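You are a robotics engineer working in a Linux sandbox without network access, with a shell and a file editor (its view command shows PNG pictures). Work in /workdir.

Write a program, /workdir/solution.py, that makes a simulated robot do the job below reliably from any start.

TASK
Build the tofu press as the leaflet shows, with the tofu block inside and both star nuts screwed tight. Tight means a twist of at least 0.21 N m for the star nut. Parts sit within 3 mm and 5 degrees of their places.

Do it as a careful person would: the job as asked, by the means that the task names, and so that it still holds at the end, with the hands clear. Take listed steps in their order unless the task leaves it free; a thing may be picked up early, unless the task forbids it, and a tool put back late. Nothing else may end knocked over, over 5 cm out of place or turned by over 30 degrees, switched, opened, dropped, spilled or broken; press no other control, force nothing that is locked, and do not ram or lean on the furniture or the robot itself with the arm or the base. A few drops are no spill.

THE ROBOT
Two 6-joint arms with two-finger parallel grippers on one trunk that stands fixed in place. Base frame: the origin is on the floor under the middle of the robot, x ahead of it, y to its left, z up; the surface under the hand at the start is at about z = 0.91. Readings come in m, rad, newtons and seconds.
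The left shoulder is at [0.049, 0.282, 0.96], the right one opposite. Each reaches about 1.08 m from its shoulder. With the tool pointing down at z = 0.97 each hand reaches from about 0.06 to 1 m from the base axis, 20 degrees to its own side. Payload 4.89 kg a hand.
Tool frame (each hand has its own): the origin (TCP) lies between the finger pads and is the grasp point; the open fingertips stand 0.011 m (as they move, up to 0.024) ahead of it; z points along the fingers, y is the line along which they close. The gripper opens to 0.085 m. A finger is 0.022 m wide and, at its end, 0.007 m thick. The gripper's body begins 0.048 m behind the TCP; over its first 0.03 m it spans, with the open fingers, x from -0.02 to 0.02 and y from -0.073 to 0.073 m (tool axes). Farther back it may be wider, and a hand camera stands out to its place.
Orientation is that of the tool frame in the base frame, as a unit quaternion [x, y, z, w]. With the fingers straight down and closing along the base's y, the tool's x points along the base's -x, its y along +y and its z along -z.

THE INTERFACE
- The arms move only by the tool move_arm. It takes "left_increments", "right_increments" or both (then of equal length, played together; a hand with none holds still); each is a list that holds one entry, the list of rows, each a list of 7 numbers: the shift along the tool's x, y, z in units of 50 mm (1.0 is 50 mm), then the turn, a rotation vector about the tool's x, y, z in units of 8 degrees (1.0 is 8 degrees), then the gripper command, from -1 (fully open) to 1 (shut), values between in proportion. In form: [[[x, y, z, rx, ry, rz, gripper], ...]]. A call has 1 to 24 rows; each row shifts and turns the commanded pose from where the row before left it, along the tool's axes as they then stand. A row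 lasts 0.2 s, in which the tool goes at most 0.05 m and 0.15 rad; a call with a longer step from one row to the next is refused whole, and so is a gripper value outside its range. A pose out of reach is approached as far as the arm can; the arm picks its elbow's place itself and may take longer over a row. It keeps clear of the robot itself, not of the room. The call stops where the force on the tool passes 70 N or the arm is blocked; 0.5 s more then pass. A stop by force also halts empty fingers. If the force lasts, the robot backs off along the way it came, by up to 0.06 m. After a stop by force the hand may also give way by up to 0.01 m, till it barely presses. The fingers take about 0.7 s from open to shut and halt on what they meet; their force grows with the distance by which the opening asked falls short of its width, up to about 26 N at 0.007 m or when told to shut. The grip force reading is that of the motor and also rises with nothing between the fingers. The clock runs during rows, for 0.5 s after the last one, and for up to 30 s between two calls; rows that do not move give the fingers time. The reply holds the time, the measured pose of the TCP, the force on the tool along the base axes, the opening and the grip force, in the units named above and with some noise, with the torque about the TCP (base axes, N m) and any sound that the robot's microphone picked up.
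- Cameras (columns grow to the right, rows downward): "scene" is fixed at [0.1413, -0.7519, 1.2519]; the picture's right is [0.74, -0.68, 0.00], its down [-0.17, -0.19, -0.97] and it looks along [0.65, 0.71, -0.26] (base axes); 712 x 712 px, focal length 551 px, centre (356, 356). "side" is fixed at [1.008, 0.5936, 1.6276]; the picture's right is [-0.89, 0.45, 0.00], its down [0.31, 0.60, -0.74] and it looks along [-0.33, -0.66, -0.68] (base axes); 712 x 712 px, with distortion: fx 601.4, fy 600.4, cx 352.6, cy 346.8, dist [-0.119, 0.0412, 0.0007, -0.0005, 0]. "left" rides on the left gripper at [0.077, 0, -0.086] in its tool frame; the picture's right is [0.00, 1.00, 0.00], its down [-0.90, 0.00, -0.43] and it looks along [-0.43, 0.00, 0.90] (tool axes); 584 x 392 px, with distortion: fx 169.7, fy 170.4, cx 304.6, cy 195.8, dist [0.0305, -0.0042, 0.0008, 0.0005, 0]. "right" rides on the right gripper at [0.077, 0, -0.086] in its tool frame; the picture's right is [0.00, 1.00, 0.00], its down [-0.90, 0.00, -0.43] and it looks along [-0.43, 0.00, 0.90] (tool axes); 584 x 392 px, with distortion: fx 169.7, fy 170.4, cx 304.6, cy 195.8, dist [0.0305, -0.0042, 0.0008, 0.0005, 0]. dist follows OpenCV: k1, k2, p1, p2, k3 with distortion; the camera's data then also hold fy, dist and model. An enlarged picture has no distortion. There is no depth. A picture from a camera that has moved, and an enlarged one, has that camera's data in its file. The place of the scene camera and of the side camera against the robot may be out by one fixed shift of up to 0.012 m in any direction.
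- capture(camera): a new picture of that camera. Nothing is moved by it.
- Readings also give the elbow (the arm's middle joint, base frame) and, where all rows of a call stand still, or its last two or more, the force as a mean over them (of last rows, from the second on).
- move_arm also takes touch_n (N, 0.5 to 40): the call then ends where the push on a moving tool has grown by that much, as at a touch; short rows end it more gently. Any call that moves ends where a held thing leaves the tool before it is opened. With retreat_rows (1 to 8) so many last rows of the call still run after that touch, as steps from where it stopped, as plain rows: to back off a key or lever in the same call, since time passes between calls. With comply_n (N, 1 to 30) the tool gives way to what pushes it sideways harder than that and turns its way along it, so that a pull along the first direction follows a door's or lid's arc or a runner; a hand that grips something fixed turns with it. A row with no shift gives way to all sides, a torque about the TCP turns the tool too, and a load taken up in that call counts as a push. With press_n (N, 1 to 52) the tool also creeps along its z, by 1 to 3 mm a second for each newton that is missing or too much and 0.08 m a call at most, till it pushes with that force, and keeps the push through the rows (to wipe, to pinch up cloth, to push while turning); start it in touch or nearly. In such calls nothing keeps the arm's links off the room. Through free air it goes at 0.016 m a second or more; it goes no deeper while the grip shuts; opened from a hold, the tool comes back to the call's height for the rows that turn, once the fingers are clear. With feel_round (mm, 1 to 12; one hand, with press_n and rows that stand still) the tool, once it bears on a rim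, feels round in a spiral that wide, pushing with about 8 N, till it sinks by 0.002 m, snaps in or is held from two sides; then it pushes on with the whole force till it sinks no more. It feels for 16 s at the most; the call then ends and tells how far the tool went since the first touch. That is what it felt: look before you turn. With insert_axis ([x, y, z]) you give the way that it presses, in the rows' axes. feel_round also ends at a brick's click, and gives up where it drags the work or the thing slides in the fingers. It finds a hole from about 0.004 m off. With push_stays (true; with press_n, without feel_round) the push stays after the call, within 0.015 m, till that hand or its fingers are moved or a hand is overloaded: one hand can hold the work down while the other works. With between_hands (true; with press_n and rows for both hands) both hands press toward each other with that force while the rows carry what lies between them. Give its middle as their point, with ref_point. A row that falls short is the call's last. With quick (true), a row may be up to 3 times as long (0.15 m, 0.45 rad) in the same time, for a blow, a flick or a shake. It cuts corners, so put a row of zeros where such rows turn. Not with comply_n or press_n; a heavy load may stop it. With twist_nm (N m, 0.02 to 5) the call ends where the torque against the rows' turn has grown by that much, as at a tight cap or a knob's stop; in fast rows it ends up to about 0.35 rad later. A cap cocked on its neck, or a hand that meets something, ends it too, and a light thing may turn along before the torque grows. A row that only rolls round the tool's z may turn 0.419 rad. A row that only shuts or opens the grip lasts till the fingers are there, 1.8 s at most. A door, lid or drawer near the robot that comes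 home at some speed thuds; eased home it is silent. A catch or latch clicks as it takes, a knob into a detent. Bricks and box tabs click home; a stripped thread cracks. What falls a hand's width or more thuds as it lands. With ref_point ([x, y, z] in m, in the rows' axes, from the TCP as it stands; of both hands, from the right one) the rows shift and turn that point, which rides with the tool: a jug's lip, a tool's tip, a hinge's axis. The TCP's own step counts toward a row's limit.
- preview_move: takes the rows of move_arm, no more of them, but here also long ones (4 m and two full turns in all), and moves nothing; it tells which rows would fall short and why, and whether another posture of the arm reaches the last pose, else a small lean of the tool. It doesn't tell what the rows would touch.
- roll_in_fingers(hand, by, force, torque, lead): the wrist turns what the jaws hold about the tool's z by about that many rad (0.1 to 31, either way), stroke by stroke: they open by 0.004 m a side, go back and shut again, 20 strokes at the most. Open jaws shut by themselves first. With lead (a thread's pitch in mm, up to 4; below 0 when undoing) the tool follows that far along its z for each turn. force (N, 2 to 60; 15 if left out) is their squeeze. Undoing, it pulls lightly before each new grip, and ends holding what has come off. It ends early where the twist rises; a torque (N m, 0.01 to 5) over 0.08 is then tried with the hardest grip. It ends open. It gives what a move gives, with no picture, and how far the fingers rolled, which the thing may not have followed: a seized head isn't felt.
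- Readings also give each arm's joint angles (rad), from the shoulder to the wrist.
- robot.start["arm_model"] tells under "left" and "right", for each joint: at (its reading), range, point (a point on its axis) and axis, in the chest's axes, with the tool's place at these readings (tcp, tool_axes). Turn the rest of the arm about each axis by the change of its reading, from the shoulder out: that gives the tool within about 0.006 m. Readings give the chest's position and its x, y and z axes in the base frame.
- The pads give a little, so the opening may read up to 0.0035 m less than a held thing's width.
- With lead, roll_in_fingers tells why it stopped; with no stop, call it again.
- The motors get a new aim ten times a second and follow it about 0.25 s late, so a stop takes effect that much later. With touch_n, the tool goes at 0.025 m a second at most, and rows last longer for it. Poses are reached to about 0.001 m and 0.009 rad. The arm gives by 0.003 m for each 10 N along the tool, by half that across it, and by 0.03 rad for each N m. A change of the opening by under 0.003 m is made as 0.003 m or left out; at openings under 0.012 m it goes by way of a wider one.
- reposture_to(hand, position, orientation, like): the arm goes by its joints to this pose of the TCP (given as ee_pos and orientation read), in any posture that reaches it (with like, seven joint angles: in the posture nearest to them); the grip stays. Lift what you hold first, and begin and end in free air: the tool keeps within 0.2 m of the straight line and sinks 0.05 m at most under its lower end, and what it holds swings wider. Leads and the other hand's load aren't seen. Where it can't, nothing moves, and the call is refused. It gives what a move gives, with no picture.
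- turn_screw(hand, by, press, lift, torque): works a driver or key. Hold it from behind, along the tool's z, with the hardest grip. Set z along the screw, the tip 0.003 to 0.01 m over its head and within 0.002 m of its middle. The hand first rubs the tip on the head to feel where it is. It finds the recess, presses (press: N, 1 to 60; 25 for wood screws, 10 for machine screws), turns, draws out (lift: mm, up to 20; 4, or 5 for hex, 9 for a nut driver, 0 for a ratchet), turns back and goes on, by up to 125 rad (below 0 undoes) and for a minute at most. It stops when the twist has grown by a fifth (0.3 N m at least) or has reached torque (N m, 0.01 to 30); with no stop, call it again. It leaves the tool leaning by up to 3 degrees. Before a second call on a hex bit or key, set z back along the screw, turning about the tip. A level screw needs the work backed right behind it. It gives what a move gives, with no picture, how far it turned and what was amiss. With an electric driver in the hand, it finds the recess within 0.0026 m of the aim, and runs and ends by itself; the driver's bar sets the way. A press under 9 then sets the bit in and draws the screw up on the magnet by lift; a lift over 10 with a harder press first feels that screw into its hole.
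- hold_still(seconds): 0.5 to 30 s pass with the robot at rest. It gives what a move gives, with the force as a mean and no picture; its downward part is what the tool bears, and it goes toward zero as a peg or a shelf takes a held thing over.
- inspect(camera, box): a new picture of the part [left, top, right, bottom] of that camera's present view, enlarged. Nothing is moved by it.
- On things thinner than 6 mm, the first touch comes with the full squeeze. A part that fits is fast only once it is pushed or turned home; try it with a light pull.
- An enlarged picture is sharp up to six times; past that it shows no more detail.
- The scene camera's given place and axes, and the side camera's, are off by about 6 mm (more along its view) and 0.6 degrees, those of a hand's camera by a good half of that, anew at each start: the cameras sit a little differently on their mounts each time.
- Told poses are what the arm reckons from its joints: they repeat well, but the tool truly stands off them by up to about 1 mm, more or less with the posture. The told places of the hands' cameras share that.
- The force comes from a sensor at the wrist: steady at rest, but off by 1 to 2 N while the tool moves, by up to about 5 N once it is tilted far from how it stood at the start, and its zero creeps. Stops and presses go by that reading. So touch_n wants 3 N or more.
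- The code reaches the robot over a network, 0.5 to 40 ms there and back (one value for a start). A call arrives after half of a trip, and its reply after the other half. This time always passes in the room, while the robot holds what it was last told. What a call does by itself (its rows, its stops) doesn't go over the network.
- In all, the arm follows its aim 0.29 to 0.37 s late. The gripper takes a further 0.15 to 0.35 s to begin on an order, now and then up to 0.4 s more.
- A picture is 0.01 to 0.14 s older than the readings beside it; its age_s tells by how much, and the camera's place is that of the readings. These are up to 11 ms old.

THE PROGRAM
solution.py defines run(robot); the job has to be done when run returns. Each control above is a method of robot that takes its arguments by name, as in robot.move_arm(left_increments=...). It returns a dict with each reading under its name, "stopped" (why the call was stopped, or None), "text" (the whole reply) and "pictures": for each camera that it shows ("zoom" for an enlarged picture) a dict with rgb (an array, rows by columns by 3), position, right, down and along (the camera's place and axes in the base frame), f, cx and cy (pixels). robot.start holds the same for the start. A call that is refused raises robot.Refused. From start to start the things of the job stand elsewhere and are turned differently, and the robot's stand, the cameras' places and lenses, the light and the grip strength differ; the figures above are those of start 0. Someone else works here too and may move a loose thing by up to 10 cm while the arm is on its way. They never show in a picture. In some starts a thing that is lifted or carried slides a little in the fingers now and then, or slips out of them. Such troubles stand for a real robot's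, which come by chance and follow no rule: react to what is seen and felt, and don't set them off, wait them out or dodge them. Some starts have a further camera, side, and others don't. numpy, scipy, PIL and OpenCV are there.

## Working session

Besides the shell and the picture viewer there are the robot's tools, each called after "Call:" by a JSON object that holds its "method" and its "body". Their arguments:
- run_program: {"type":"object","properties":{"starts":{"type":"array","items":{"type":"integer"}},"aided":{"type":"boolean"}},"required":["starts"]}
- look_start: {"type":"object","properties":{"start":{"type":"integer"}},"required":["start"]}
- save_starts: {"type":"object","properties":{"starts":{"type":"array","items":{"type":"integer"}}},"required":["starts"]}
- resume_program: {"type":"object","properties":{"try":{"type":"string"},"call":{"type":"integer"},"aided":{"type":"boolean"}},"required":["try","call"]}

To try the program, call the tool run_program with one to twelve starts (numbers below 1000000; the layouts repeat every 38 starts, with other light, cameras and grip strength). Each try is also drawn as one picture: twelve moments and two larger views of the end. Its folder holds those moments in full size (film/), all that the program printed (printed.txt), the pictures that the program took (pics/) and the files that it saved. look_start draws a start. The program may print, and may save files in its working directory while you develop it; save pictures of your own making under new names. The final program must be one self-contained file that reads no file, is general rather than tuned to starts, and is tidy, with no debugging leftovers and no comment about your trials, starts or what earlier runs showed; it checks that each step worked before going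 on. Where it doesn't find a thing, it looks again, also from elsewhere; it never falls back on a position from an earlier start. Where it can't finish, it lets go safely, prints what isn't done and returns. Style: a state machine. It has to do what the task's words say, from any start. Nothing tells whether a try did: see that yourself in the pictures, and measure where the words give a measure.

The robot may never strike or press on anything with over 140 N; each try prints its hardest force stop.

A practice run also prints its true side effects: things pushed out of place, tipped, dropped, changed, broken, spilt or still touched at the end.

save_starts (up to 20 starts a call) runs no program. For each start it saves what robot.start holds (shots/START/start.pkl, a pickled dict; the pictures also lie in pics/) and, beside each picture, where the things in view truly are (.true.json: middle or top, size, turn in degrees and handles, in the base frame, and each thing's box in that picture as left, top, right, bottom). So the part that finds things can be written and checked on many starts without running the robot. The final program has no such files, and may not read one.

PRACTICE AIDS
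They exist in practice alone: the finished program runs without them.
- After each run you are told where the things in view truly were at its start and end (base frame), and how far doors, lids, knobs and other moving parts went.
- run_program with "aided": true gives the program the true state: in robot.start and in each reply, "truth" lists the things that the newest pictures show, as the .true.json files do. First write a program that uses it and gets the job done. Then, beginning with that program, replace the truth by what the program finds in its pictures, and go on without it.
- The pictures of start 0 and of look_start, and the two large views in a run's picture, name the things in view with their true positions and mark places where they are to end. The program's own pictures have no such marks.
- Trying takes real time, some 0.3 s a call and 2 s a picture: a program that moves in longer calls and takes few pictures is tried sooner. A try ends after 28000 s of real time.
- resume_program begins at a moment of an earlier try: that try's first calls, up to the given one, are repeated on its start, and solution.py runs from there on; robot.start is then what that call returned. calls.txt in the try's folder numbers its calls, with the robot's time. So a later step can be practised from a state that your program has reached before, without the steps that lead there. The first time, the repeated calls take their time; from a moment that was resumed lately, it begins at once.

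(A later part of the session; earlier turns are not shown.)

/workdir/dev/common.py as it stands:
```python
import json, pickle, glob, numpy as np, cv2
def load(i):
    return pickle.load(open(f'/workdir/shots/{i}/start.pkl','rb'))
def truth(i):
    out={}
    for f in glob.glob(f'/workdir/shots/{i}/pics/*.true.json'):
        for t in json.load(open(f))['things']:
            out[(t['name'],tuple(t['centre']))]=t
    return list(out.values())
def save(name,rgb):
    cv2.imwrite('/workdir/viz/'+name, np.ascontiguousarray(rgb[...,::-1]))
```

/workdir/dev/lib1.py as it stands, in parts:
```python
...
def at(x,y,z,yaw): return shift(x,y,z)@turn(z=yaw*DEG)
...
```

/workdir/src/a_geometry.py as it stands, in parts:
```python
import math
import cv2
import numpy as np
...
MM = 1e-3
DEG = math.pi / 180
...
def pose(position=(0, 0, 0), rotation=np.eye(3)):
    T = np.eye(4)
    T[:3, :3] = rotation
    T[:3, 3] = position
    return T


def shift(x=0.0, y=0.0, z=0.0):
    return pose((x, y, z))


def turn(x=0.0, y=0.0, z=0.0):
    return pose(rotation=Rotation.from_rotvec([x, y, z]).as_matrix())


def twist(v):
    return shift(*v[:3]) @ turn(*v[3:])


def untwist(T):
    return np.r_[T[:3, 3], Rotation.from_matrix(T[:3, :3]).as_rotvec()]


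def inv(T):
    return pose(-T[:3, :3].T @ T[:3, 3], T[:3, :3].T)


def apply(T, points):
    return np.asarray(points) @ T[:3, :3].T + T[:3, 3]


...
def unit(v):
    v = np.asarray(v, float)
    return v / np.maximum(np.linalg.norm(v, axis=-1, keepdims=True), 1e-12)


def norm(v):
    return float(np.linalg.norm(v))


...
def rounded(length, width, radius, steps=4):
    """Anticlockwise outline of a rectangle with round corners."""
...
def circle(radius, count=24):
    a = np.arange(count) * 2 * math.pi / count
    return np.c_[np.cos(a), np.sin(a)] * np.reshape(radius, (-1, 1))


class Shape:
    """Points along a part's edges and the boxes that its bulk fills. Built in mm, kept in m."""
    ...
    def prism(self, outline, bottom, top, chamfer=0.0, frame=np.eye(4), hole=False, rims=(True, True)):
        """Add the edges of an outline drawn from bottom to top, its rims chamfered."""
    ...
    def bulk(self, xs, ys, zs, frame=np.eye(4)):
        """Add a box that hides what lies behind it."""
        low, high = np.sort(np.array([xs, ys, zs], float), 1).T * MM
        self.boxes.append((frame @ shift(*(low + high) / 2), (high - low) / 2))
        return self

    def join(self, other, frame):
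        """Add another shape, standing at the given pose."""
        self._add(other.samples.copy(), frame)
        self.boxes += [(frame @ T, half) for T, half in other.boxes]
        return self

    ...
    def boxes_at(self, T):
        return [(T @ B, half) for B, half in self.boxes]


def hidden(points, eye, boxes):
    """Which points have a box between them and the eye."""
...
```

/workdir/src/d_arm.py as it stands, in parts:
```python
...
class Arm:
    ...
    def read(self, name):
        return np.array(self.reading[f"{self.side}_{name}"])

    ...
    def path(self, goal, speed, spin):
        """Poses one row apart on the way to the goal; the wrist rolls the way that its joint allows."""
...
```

```bash
cd /workdir; cat > src/b_parts.py <<'EOF'
from a_geometry import *  # build:drop


# ---------------------------------------------------------------------------
# The kit. Each part's frame lies in the middle of its underside, x along its length.
# ---------------------------------------------------------------------------

COUNTER = 0.91
DECK, GROOVE_FLOOR, GROOVE_Y = 20, 14, 34
POST_X, SHOULDER, STUD_TOP = 86, 94, 114
NOTCH_X, NOTCH_DEPTH, SLOT = 50.4, 25, 10.8
RACK_FLOOR = 5
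RACK_SLOTS = {"long board": (22, 66), "short board": (-22, -66)}


def base_shape():
    shape = Shape().prism(rounded(212, 116, 6), 3, DECK, 1)
    shape.bulk((-103, 103), (-57, 57), (0, GROOVE_FLOOR - 1)).bulk((-103, 103), (-28, 28), (0, DECK - 0.6))
    for side in (-1, 1):
        groove = rounded(136.8, SLOT, 0) + [0, side * GROOVE_Y]
        shape.prism(groove, GROOVE_FLOOR, DECK, 1, hole=True, rims=(False, True))
        shape.bulk((-103, 103), (side * 40, side * 57), (0, DECK - 0.6))
        shape.bulk((side * 69, side * 105), (-55, 55), (0, DECK - 0.6))
        post = shift(side * POST_X * MM)
        for radius, bottom, top in ((9, DECK, SHOULDER), (4, SHOULDER, STUD_TOP)):
            shape.prism(circle(radius), bottom, top, 0.8, post, rims=(False, True))
            shape.column(radius, (bottom, top - 0.6), post)
    return shape


def rack_shape():
    shape = Shape().prism(rounded(154, 164, 5), 1, 13, 1).bulk((-75, 75), (-80, 80), (0, 12.4))
    for name, length in (("long board", 138), ("short board", 106)):
        for y in RACK_SLOTS[name]:
            shape.prism(rounded(length, 12, 0) + [0, y], RACK_FLOOR, 13, 1, hole=True, rims=(False, True))
    return shape


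def board_shape(length, height, notch, notches_up):
    end, a, b, low = length / 2, notch - SLOT / 2, notch + SLOT / 2, height - NOTCH_DEPTH
    half = np.array([(end, 0), (end, height), (b, height), (b, low), (a, low), (a, height)], float)
    frame = turn(x=math.pi / 2) if notches_up else shift(z=height * MM) @ turn(x=-math.pi / 2)
    shape = Shape().prism(np.vstack([half, half[::-1] * [-1, 1]]), -5, 5, 1, frame)
    for left, right, top in ((-end, end, low), (-a, a, height), (b, end, height), (-end, -b, height)):
        shape.bulk((left + 0.9, right - 0.9), (0.9, top - 0.9), (-4.1, 4.1), frame)
    return shape


def grid_shape():
    shape = Shape().prism(rounded(88, 55, 2, 2), 0, 9, 1).bulk((-43, 43), (-26.5, 26.5), (1.2, 7.8))
    for x in range(-30, 31, 15):
        shape.prism(rounded(4, 38, 0) + [x, 0], 0, 9, 1, hole=True)
    return shape


def tofu_shape(width=52):
    shape = Shape().prism(rounded(84, width, 2, 2), 0, 33, 1.2)
    return shape.bulk((-41, 41), (1 - width / 2, width / 2 - 1), (1, 32))


def lid_shape():
    shape = Shape().prism(rounded(88, 55, 2, 2), 0, 10, 1).bulk((-43, 43), (-26.5, 26.5), (0.6, 9.4))
    shape.prism(rounded(52, 22, 1.5, 2), 10, 31, 1, rims=(False, True))
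    return shape.bulk((-25.3, 25.3), (-10.3, 10.3), (10, 30.3))


def bar_shape():
    shape = Shape().prism(rounded(204, 26, 8), 0, 14, 1.2).bulk((-99, 99), (-12, 12), (1.3, 12.7))
    for side in (-1, 1):
        shape.prism(circle(4.7, 16) + [side * POST_X, 0], 0, 14, 1.2, hole=True)
    return shape


def nut_shape():
    """A six-lobed knob on a boss; two of its flats face along y."""
    lobes = 15.6 + 1.63 * np.cos(np.arange(48) * math.pi / 4)
    shape = Shape().prism(circle(lobes, 48), 10, 23, 1).prism(circle(9), 0, 10)
    return shape.column(14, (10.6, 22.4)).column(9, (0, 10))


class Kind:
    """What a sort of part looks like. The period is the turn after which it looks the same."""

    def __init__(self, name, shape, colours, period=math.pi):
        self.name, self.shape, self.colours, self.period = name, shape, colours, period
        self.size = np.ptp(shape.point, axis=0)


BASE = Kind("base", base_shape(), ["brown"])
RACK = Kind("rack", rack_shape(), ["brown", "orange", "yellow"], 2 * math.pi)
LONG = Kind("long board", board_shape(136, 56, NOTCH_X, True), ["orange"])
SHORT = Kind("short board", board_shape(104, 50, GROOVE_Y, False), ["yellow"])
GRID = Kind("drain grid", grid_shape(), ["orange"])
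TOFU = Kind("tofu", tofu_shape(), ["white"])
LID = Kind("lid", lid_shape(), ["orange", "yellow"])
BAR = Kind("bar", bar_shape(), ["yellow"])
NUT = Kind("star nut", nut_shape(), ["red"], math.pi / 3)
EOF
python3 - <<'EOF'
import re
p='/workdir/src/a_geometry.py'; s=open(p).read()
s=s.replace('''    def join(self, other, frame):''','''    def column(self, radius, zs, frame=np.eye(4)):
        """Add the bulk of an upright cylinder."""
        side = (-0.68 * radius, 0.68 * radius)
        return self.bulk(side, side, zs, frame).bulk(side, side, zs, frame @ turn(z=math.pi / 4))

    def join(self, other, frame):''')
s+='''

def clearance(points, boxes):
    """The least distance from any of the points to any of the boxes; below zero one lies inside."""
    least = np.inf
    for T, half in boxes if len(points) else []:
        out = np.abs((points - T[:3, 3]) @ T[:3, :3]) - half
        least = min(least, (np.linalg.norm(np.maximum(out, 0), axis=1) + np.minimum(out.max(1), 0)).min())
    return least


def lattice(boxes, steps=(-1, 1)):
    """Points spread through each box, by default its corners."""
    spread = np.array(list(itertools.product(steps, repeat=3)))
    return np.vstack([apply(T, spread * half) for T, half in boxes] or [np.zeros((0, 3))])
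'''
s=s.replace('import math\n','import itertools\nimport math\n',1)
open(p,'w').write(s)
EOF
cat > src/c_vision.py <<'EOF'
from b_parts import *  # build:drop


# ---------------------------------------------------------------------------
# Finding edge models in pictures
# ---------------------------------------------------------------------------

# Ranges of lightness, chroma and hue in CIE Lab, and how softly each range ends.
COLOURS = {"red": ((20, 75), (36, 99), (10, 41)),
           "brown": ((20, 62), (17, 35), (36, 57)),
           "orange": ((30, 88), (28, 60), (49, 69)),
           "yellow": ((45, 100), (24, 55), (64, 112)),
           "white": ((70, 100), (0, 17), (-180, 180))}
COLOUR_MARGIN = (20, 9, 9)
WORKSPACE = np.array([[0.12, -0.7], [1.2, 0.7]])

# How far a pose may be off its guess: shifts along x, y, z and turns about them.
FLAT = np.array([20 * MM, 20 * MM, 0, 0, 0, 10 * DEG])
LOOSE = np.array([20 * MM, 20 * MM, 6 * MM, 4 * DEG, 4 * DEG, 10 * DEG])
IN_PLANE, UPRIGHT = (0, 1, 5), (0, 2, 4)


def likeness(lab, colours):
    """How well Lab values fit any of the named colours, from 0 to 1."""
    values = (lab[..., 0], np.hypot(lab[..., 1], lab[..., 2]), np.degrees(np.arctan2(lab[..., 2], lab[..., 1])))
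    return np.max([np.prod([np.clip(1 + np.minimum(v - low, high - v) / margin, 0, 1)
                            for v, (low, high), margin in zip(values, COLOURS[name], COLOUR_MARGIN)], 0)
                   for name in colours], 0).astype(np.float32)


class View:
    """An undistorted picture, its camera's pose and the boxes of the hand that stands in its way."""

    def __init__(self, picture, camera, blinds=()):
        lab = cv2.cvtColor(np.asarray(picture["rgb"], np.float32) / 255, cv2.COLOR_RGB2Lab)
        self.lab = cv2.GaussianBlur(lab, (0, 0), 0.7)
        self.size = np.array(lab.shape[1::-1])
        self.f, self.centre = picture["f"], np.array([picture["cx"], picture["cy"]]) - 0.5
        self.camera, self.eye, self.blinds = camera, camera[:3, 3], list(blinds)

    def project(self, points):
        local = apply(inv(self.camera), points)
        return local[..., :2] / np.maximum(local[..., 2:], 1e-3) * self.f + self.centre

    def frames(self, points):
        pixels = self.project(points)
        return ((pixels > 3) & (pixels < self.size - 4)).all(-1)

    def sees(self, points, boxes):
        return self.frames(points) & ~hidden(points, self.eye, self.blinds + list(boxes))

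    def sample(self, pixels, method=cv2.INTER_LINEAR):
        pixels = pixels.astype(np.float32)
        return cv2.remap(self.lab, pixels[..., 0], pixels[..., 1], method, borderMode=cv2.BORDER_REPLICATE)

    def tint(self, shape, T, boxes, colours):
        """How much of a shape's bulk shows one of the colours."""
        points = lattice(shape.boxes_at(T), (-0.6, 0, 0.6))
        points = points[self.sees(points, boxes)]
        return float(likeness(self.sample(self.project(points)[None]), colours).mean()) if len(points) else 0.0


class Trace:
    """The edges that a picture shows across each visible edge point of a shape."""

    def __init__(self, view, shape, T, boxes, reach):
        toward = unit(apply(inv(T), view.eye) - shape.point)
        a, b = (toward * shape.face_a).sum(1), (toward * shape.face_b).sum(1)
        outline = (a * b < 0) & shape.convex
        crease = (a > 0.05) & (b > 0.05) & ((shape.face_a * shape.face_b).sum(1) < 0.8)
        index = np.flatnonzero(outline | crease)
        index = index[~hidden(apply(T, shape.point[index]), view.eye, shape.boxes_at(T))]
        weight = np.where(outline, 1.0, 0.4) * shape.span / (2.5 * MM)
        self.whole = weight[index].sum()
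        index = index[view.sees(apply(T, shape.point[index]), boxes)]
        self.points, self.weight = apply(T, shape.point[index]), weight[index]
        pixels, local = view.project(self.points), apply(inv(view.camera), self.points)
        along = view.project(self.points + shape.tangent[index] @ T[:3, :3].T * MM) - pixels
        across = unit(along)[:, ::-1] * [1, -1]
        self.pixel = local[:, 2] / view.f
        self.lever = np.c_[across, -(across * local[:, :2]).sum(1) / local[:, 2]] @ view.camera[:3, :3].T
        self.offset = self.strength = np.zeros((0, 1))
        if len(index):
            along = unit(along) * np.maximum(np.linalg.norm(along, axis=1) * shape.span[index] / MM, 3)[:, None]
            self._find_peaks(view, pixels, along, across, min(int(reach / np.median(self.pixel)) + 5, 120))

    def _find_peaks(self, view, pixels, along, across, width):
        steps = np.arange(-2 * width, 2 * width + 1) / 2
        line = pixels[:, None] + steps[:, None] * across[:, None]
        profile = sum(view.sample(line + k * along[:, None], cv2.INTER_CUBIC) for k in (-0.4, -0.2, 0, 0.2, 0.4)) / 5
        slope = np.linalg.norm(profile[:, 2:] - profile[:, :-2], axis=2)
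        slope *= 50 / np.clip(profile[:, 1:-1, 0], 25, 50)
        before, middle, after = slope[:, :-2], slope[:, 1:-1], slope[:, 2:]
        peak = middle * ((middle > before) & (middle >= after) & (middle > 0.8))
        place = steps[2:-2] + 0.25 * (before - after) / np.minimum(before - 2 * middle + after, -1e-6)
        best = np.argsort(-peak, axis=1)[:, :max(4, width // 3)]
        peak = np.take_along_axis(peak, best, 1)
        self.strength = peak ** 2 / (peak ** 2 + 2.5 ** 2)
        self.offset = np.take_along_axis(place, best, 1) * self.pixel[:, None]

    def jacobian(self, frame):
        """How far each point moves across its edge as the shape shifts and turns in the frame."""
        lever = self.lever @ frame[:3, :3]
        return np.c_[lever, np.cross(apply(inv(frame), self.points), lever)]

    def match(self, moved, gate):
        """For each point, moved across its edge by so much: the way to the best edge near it, and its worth."""
        error = self.offset - moved[:, None]
        worth = self.strength * np.exp(-0.5 * (error / np.maximum(gate, 0.8 * self.pixel)[:, None]) ** 2)
        best = np.arange(len(moved)), worth.argmax(1)
        return error[best], worth[best]

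    def sweep(self, frame, axes, reach):
        """The best of all moves along three axes of the frame that shift no point by much more than the reach."""
        J = self.jacobian(frame)[:, axes]
        cell = max(reach / 9, 0.35 * MM, 0.7 * np.median(self.pixel))
        count = math.ceil(reach / cell)
        scale = cell / np.where(np.array(axes) < 3, 1.0, np.maximum(np.percentile(np.abs(J), 90, axis=0), 5 * MM))
        moves = np.array(list(itertools.product(range(-count, count + 1), repeat=3)), float)
        bins = np.arange(-4 * count, 4 * count + 1) * cell / 2
        ridge = np.array([self.match(np.full(len(J), place), 0.7 * cell)[1] for place in bins]).T
        ridge = (ridge * self.weight[:, None]).astype(np.float32)
        some = slice(None, None, 1 + len(J) // 500)
        column = np.rint((moves * scale) @ J[some].T / (cell / 2)).astype(int) + 4 * count
        score = ridge[some][np.arange(column.shape[1]), column.clip(0, len(bins) - 1)].sum(1)
        score *= 1 - 0.04 * (moves ** 2).sum(1) / count ** 2
        move = np.zeros(6)
        move[list(axes)] = moves[score.argmax()] * scale
        return move, cell


Fit = collections.namedtuple("Fit", "pose support seen information")


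def fit(view, shape, T, boxes=(), reach=6 * MM, sigma=FLAT, pivot=np.eye(4), axes=IN_PLANE):
    """Move a shape from its guessed pose till its edges lie on the picture's.

    The freedoms are counted in the pivot frame, given in the shape's own. Tells the pose, the share of the
    visible edges that the picture bears out, the share that is visible, and the information on the freedoms.
    """
    start = frame = T @ pivot
    prior = 1 / np.maximum(sigma, 1e-6) ** 2
    gate = reach / 2
    for stage in range(4):
        trace = Trace(view, shape, frame @ inv(pivot), boxes, 1.5 * reach if stage == 0 else 3 * gate)
        if len(trace.weight) < 12:
            return Fit(T, 0.0, 0.0, np.zeros((6, 6)))
        move = np.zeros(6)
        if stage == 0 and reach > 1.2 * MM:
            move, gate = trace.sweep(frame, axes, reach)
        J, drift = trace.jacobian(frame), untwist(inv(start) @ frame)
        for _ in range(4):
            error, worth = trace.match(J @ move, gate)
            weight = worth * trace.weight / np.maximum(0.6 * MM, 1.5 * trace.pixel) ** 2
            information = J.T @ (J * weight[:, None])
            move += np.linalg.solve(information + np.diag(prior), J.T @ (weight * error) - prior * (drift + move))
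        frame = frame @ twist(move)
        gate = max(0.55 * gate, 0.25 * MM)
    worth = trace.match(J @ move, 0.35 * MM)[1]
    return Fit(frame @ inv(pivot), float(np.average(worth, weights=trace.weight)),
               trace.weight.sum() / trace.whole, information)


def top_outline(shape, rest):
    """The height at which a resting shape has most of its upward edges, and which points lie there."""
    points, R = apply(rest, shape.point), rest[:3, :3]
    upward = (np.maximum(shape.face_a @ R[2], shape.face_b @ R[2]) > 0.95) & shape.convex
    heights = points[upward, 2]
    level = max(np.unique(heights.round(3)), key=lambda z: shape.span[upward][np.abs(heights - z) < MM].sum())
    return level, upward & (np.abs(points[:, 2] - level) < MM)


def candidates(view, shape, rest, colours, period, count):
    """Poses on the counter at which the top outline and colour of a resting shape suit the picture best."""
    level, chosen = top_outline(shape, rest)
    outline, tangent = apply(rest, shape.point[chosen])[:, :2], shape.tangent[chosen] @ rest[:2, :3].T
    radius = np.linalg.norm(outline, axis=1).max()
    cell = np.clip(radius / 30, 2 * MM, 3.5 * MM)
    xs, ys = (np.arange(low, high, cell) for low, high in WORKSPACE.T)
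    ground = np.dstack([*np.meshgrid(xs, ys), np.full((len(ys), len(xs)), level)])
    framed = view.frames(ground)
    if framed.sum() < 100:
        return []
    window = ndimage.find_objects(framed.astype(int))[0]
    ground, framed = ground[window], framed[window]
    plan = cv2.GaussianBlur(view.sample(view.project(ground)), (0, 0), 0.6)
    dy, dx = np.gradient(plan, axis=(0, 1))
    energy = (dx * dx + dy * dy).sum(2) + 3.0 ** 2
    layers = [cv2.GaussianBlur((layer.sum(2) / energy * framed).astype(np.float32), (0, 0), 0.6)
              for layer in (dy * dy - dx * dx, -2 * dx * dy)] + [likeness(plan, colours) * framed]
    half = math.ceil(radius / cell) + 1
    yaws = np.linspace(0, period, math.ceil(period * radius / (1.5 * cell)), endpoint=False)
    best, best_yaw = np.zeros(framed.shape, np.float32), np.zeros(framed.shape)
    for yaw in yaws:
        spots = np.rint(outline @ turn(z=yaw)[:2, :2].T / cell).astype(np.int32) + half
        angle = 2 * (np.arctan2(tangent[:, 1], tangent[:, 0]) + yaw)
        kernels = np.zeros((3, 2 * half + 1, 2 * half + 1), np.float32)
        for kernel, wave in zip(kernels, (np.cos(angle), np.sin(angle))):
            np.add.at(kernel, (spots[:, 1], spots[:, 0]), wave * shape.span[chosen] / shape.span[chosen].sum())
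        cv2.fillConvexPoly(kernels[2], cv2.convexHull(spots), 1.0)
        kernels[2] /= kernels[2].sum()
        a, b, colour = (cv2.filter2D(layer, -1, kernel, borderType=cv2.BORDER_CONSTANT)
                        for layer, kernel in zip(layers, kernels))
        score = (a + b) * np.minimum(colour + 0.05, 0.8)
        best_yaw[score > best] = yaw
        best = np.maximum(best, score)
    rows, columns = np.nonzero((best == ndimage.maximum_filter(best, 9)) & (best > 0.08))
    order = np.argsort(-best[rows, columns])[:count]
    return [shift(*ground[r, c, :2]) @ turn(z=best_yaw[r, c]) @ rest for r, c in zip(rows[order], columns[order])]
EOF
sed -i 's/^import itertools$/import collections\nimport itertools/' src/a_geometry.py
cat > dev/vt.py <<'EOF'
import sys,glob,time; sys.path[:0]=['/workdir/src','/workdir/dev']
from c_vision import *
from lib1 import at,pickle
from common import truth,save
def campose(pic):
    R=np.stack([pic['right'],pic['down'],pic['along']],1); u,_,v=np.linalg.svd(R); return pose(pic['position'],u@v)
def draw(view,rgb,items,k=2):
    im=cv2.resize(rgb,None,fx=k,fy=k,interpolation=cv2.INTER_CUBIC)
    for shape,T,boxes in items:
        tr=Trace(view,shape,T,boxes,1*MM)
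        if not len(tr.weight): continue
        w=tr.match(np.zeros(len(tr.weight)),.35*MM)[1]
        for q,s in zip((view.project(tr.points)+.5)*k-.5,w): cv2.circle(im,(int(q[0]*16),int(q[1]*16)),14,(0,255,0) if s>.4 else (255,0,255),-1,cv2.LINE_AA,4)
    return im
NAMES={'press base':BASE,'drain grid':GRID,'tofu block':TOFU,'pressing lid':LID,'press bar':BAR,'star nut':NUT,'long mould board':LONG,'short mould board':SHORT}
def fullrack():
    s=Shape().join(RACK.shape,np.eye(4))
    for k in(LONG,SHORT):
        for y in RACK_SLOTS[k.name]: s.join(k.shape,shift(0,y*MM,5*MM))
    return s
if __name__=='__main__':
    FR=fullrack()
    for d in sorted(glob.glob('/workdir/runs/017_*'))[:int(sys.argv[1])]:
        i=int(d.split('start')[1]); T=truth(i)
        for vi,l in enumerate(pickle.load(open(d+'/log.pkl','rb'))[:2]):
            v=View(l['pic'],campose(l['pic'])); out=[]; t0=time.time()
            for k in(BASE,RACK,GRID,TOFU,LID,BAR,NUT):
                sh=FR if k is RACK else k.shape
                tr=[np.array(t['centre'][:2]) for t in T if NAMES.get(t['name']) is k] or [np.mean([t['centre'][:2] for t in T if 'mould' in t['name']],0)]
                res=[]
                for P in candidates(v,sh,shift(z=COUNTER+(.005 if k is TOFU else 0)),k.colours,k.period,4):
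                    f=fit(v,sh,P); e=min(norm(f.pose[:2,3]-x) for x in tr)
                    res.append(f"{'*' if e<.012 else ''}{f.support:.2f}/{f.seen:.1f}/{v.tint(sh,f.pose,[],k.colours):.1f}")
                if any(v.frames(np.r_[x,.92]) for x in tr) or res: out.append(k.name[:5]+('' if any(v.frames(np.r_[x,.92]) for x in tr) else '(out)')+' '+' '.join(res))
            print(i,vi,f'{time.time()-t0:.1f}s',' | '.join(out))
EOF
python3 dev/vt.py 6
```

```text
0 0 6.8s base *0.65/0.5/0.6 0.27/0.9/0.5 | rack(out) 0.25/0.9/0.5 0.28/0.8/0.6 0.31/0.7/0.7 0.14/1.0/0.5 | drain *0.82/1.0/1.0 0.68/1.0/1.0 0.67/1.0/1.0 0.47/1.0/1.0 | tofu *0.88/1.0/1.0 0.36/1.0/0.9 0.37/1.0/1.0 0.35/1.0/0.9 | lid 0.64/1.0/1.0 *0.80/1.0/1.0 0.40/1.0/0.7 0.36/1.0/0.6 | bar *0.71/1.0/1.0 | star  *0.75/1.0/1.0 *0.75/1.0/1.0
0 1 8.2s base *0.75/1.0/0.6 0.30/1.0/0.5 0.31/1.0/0.4 0.26/1.0/0.4 | rack *0.42/1.0/0.9 0.30/1.0/0.6 0.18/1.0/0.7 0.20/1.0/0.7 | drain(out) 0.42/1.0/0.5 0.39/1.0/0.4 0.40/1.0/0.2 0.39/1.0/0.2 | tofu(out) 0.42/1.0/0.4 0.39/1.0/0.9 0.27/1.0/0.8 0.29/1.0/0.9 | lid(out) 0.37/1.0/0.6 0.43/1.0/0.5 0.52/1.0/0.2 0.44/1.0/0.4 | bar *0.58/0.7/1.0 0.31/1.0/0.6 0.32/1.0/0.4 0.42/1.0/0.5
14 0 7.0s base(out) 0.34/0.5/0.8 0.26/0.6/0.6 0.34/0.8/0.2 0.26/0.8/0.5 | rack(out) 0.23/0.8/0.4 0.22/0.9/0.4 0.25/0.8/0.5 0.38/0.5/0.9 | drain *0.86/1.0/1.0 0.68/1.0/1.0 0.69/1.0/1.0 0.47/1.0/0.7 | tofu *0.85/1.0/1.0 0.36/1.0/1.0 0.42/1.0/1.0 0.48/1.0/0.7 | lid 0.70/1.0/1.0 *0.82/1.0/1.0 0.34/1.0/0.8 0.41/1.0/0.7 | bar *0.69/0.9/0.9 | star  *0.80/1.0/1.0 *0.81/1.0/1.0
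14 1 7.8s base *0.70/1.0/0.6 0.30/1.0/0.5 0.30/1.0/0.4 0.28/1.0/0.3 | rack *0.45/1.0/0.8 0.31/1.0/0.7 0.18/1.0/0.7 0.15/1.0/0.7 | drain(out) 0.41/1.0/0.5 0.39/1.0/0.5 0.37/1.0/0.5 0.38/1.0/0.4 | tofu(out) 0.40/1.0/0.7 0.40/1.0/1.0 0.31/1.0/1.0 0.30/1.0/1.0 | lid *0.68/0.6/1.0 0.40/1.0/0.3 0.44/1.0/0.6 0.50/1.0/0.5 | bar *0.60/1.0/1.0 0.40/1.0/0.7 0.38/1.0/0.5 0.37/1.0/0.5
15 0 6.5s base(out) 0.37/0.7/0.6 0.39/0.5/0.6 | rack(out) 0.37/0.7/0.9 0.29/0.9/0.6 | drain *0.85/1.0/0.9 0.71/1.0/1.0 0.69/1.0/1.0 0.56/1.0/0.6 | tofu *0.86/1.0/1.0 0.48/1.0/0.8 0.44/1.0/1.0 0.38/1.0/1.0 | lid 0.65/1.0/1.0 *0.89/1.0/1.0 0.51/1.0/1.0 0.46/1.0/0.7 | bar *0.82/0.8/1.0 0.37/1.0/0.4 0.40/1.0/0.2 | star  *0.78/1.0/1.0 *0.74/1.0/1.0
15 1 8.0s base *0.78/1.0/0.7 0.30/1.0/0.5 0.36/1.0/0.3 0.37/1.0/0.4 | rack *0.40/1.0/0.9 0.31/1.0/0.8 0.22/1.0/0.8 0.31/1.0/0.6 | drain(out) 0.28/1.0/1.0 0.29/1.0/0.7 0.26/1.0/1.0 0.24/1.0/0.9 | tofu(out) 0.39/1.0/1.0 0.33/1.0/0.8 0.38/1.0/1.0 0.37/1.0/0.9 | lid(out) 0.40/1.0/0.6 0.49/1.0/0.8 0.41/1.0/1.0 0.51/1.0/0.3 | bar 0.38/1.0/0.6 0.39/1.0/0.7 0.43/1.0/0.8 0.49/1.0/0.5
18 0 6.8s base(out) 0.33/0.7/0.6 0.35/0.6/0.8 0.33/0.7/0.6 0.28/0.8/0.5 | rack(out) 0.27/0.8/0.4 0.22/0.9/0.6 0.19/1.0/0.4 0.15/0.9/0.3 | drain *0.85/1.0/1.0 0.67/1.0/1.0 0.66/1.0/1.0 0.47/1.0/0.8 | tofu *0.69/1.0/1.0 0.38/1.0/1.0 0.56/1.0/0.8 0.30/1.0/0.9 | lid 0.65/1.0/1.0 *0.77/1.0/1.0 0.35/1.0/0.4 0.36/1.0/0.5 | bar *0.77/0.9/1.0 0.32/1.0/0.4 0.35/0.7/0.4 | star  *0.83/1.0/1.0 *0.83/1.0/1.0
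18 1 8.0s base *0.72/1.0/0.6 0.27/1.0/0.6 0.31/1.0/0.5 0.29/1.0/0.6 | rack *0.48/1.0/0.7 0.31/1.0/0.8 0.20/1.0/1.0 0.20/1.0/0.9 | drain(out) 0.29/1.0/0.6 0.46/1.0/0.9 0.23/1.0/0.5 0.31/1.0/0.6 | tofu(out) 0.24/1.0/0.7 0.28/1.0/0.9 0.28/1.0/0.8 0.35/1.0/0.9 | lid *0.77/1.0/1.0 0.32/1.0/0.5 0.41/1.0/0.5 0.51/1.0/0.5 | bar *0.67/1.0/1.0 0.32/0.8/0.5 0.40/1.0/0.6 0.38/1.0/0.4
21 0 6.4s rack(out) 0.25/1.0/0.3 0.17/1.0/0.4 | drain *0.80/1.0/1.0 0.66/1.0/0.9 0.63/1.0/1.0 0.47/1.0/0.6 | tofu *0.81/1.0/1.0 0.41/1.0/1.0 0.35/1.0/0.9 0.32/1.0/1.0 | lid 0.63/1.0/1.0 *0.86/1.0/1.0 0.47/1.0/0.7 0.42/1.0/0.6 | bar *0.68/0.8/1.0 0.34/0.7/0.5 0.34/1.0/0.5 | star  *0.76/1.0/1.0 *0.77/1.0/1.0
21 1 7.8s base *0.57/1.0/0.6 0.37/1.0/0.4 0.30/1.0/0.3 0.30/1.0/0.4 | rack *0.60/1.0/1.0 0.33/1.0/0.7 0.45/1.0/0.7 0.20/1.0/0.5 | drain(out) 0.42/1.0/0.8 0.23/1.0/0.5 0.26/1.0/0.8 0.24/1.0/0.5 | tofu(out) 0.38/1.0/0.7 0.35/1.0/0.9 0.29/1.0/0.9 0.38/1.0/1.0 | lid *0.62/1.0/1.0 0.41/1.0/0.2 0.48/1.0/0.2 0.36/1.0/0.2 | bar *0.66/1.0/1.0 0.32/1.0/0.4 0.25/1.0/0.4 0.26/1.0/0.4 | star  *0.70/1.0/1.0 0.45/1.0/0.3
28 0 6.7s base 0.30/0.8/0.5 0.29/0.8/0.7 *0.62/0.6/0.5 | rack(out) 0.22/0.9/0.8 0.23/1.0/0.6 0.16/1.0/0.4 0.17/1.0/0.4 | drain *0.86/1.0/1.0 0.66/1.0/1.0 0.66/1.0/1.0 0.35/1.0/0.6 | tofu *0.85/1.0/1.0 0.37/1.0/1.0 0.43/1.0/0.8 0.31/1.0/0.8 | lid 0.68/1.0/0.9 *0.86/1.0/1.0 0.42/1.0/0.6 0.40/1.0/0.6 | bar *0.83/1.0/1.0 0.23/0.9/0.3 0.41/0.9/0.3 | star  *0.78/1.0/1.0 *0.73/1.0/1.0
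28 1 7.7s base *0.77/1.0/0.4 0.32/1.0/0.5 0.29/1.0/0.3 0.18/1.0/0.3 | rack *0.68/1.0/0.9 0.42/1.0/0.7 0.40/1.0/0.7 0.18/1.0/0.7 | drain(out) 0.26/0.9/0.5 0.40/1.0/0.7 0.24/1.0/0.2 0.27/1.0/0.6 | tofu(out) 0.40/1.0/0.6 0.25/0.9/0.6 0.34/1.0/1.0 0.29/0.8/0.7 | lid *0.76/1.0/1.0 0.37/1.0/0.2 0.45/1.0/0.2 0.40/1.0/0.2 | bar *0.59/1.0/0.9 0.34/1.0/0.3 0.35/1.0/0.5 0.29/1.0/0.3 | star (out) 0.46/0.7/0.3
```

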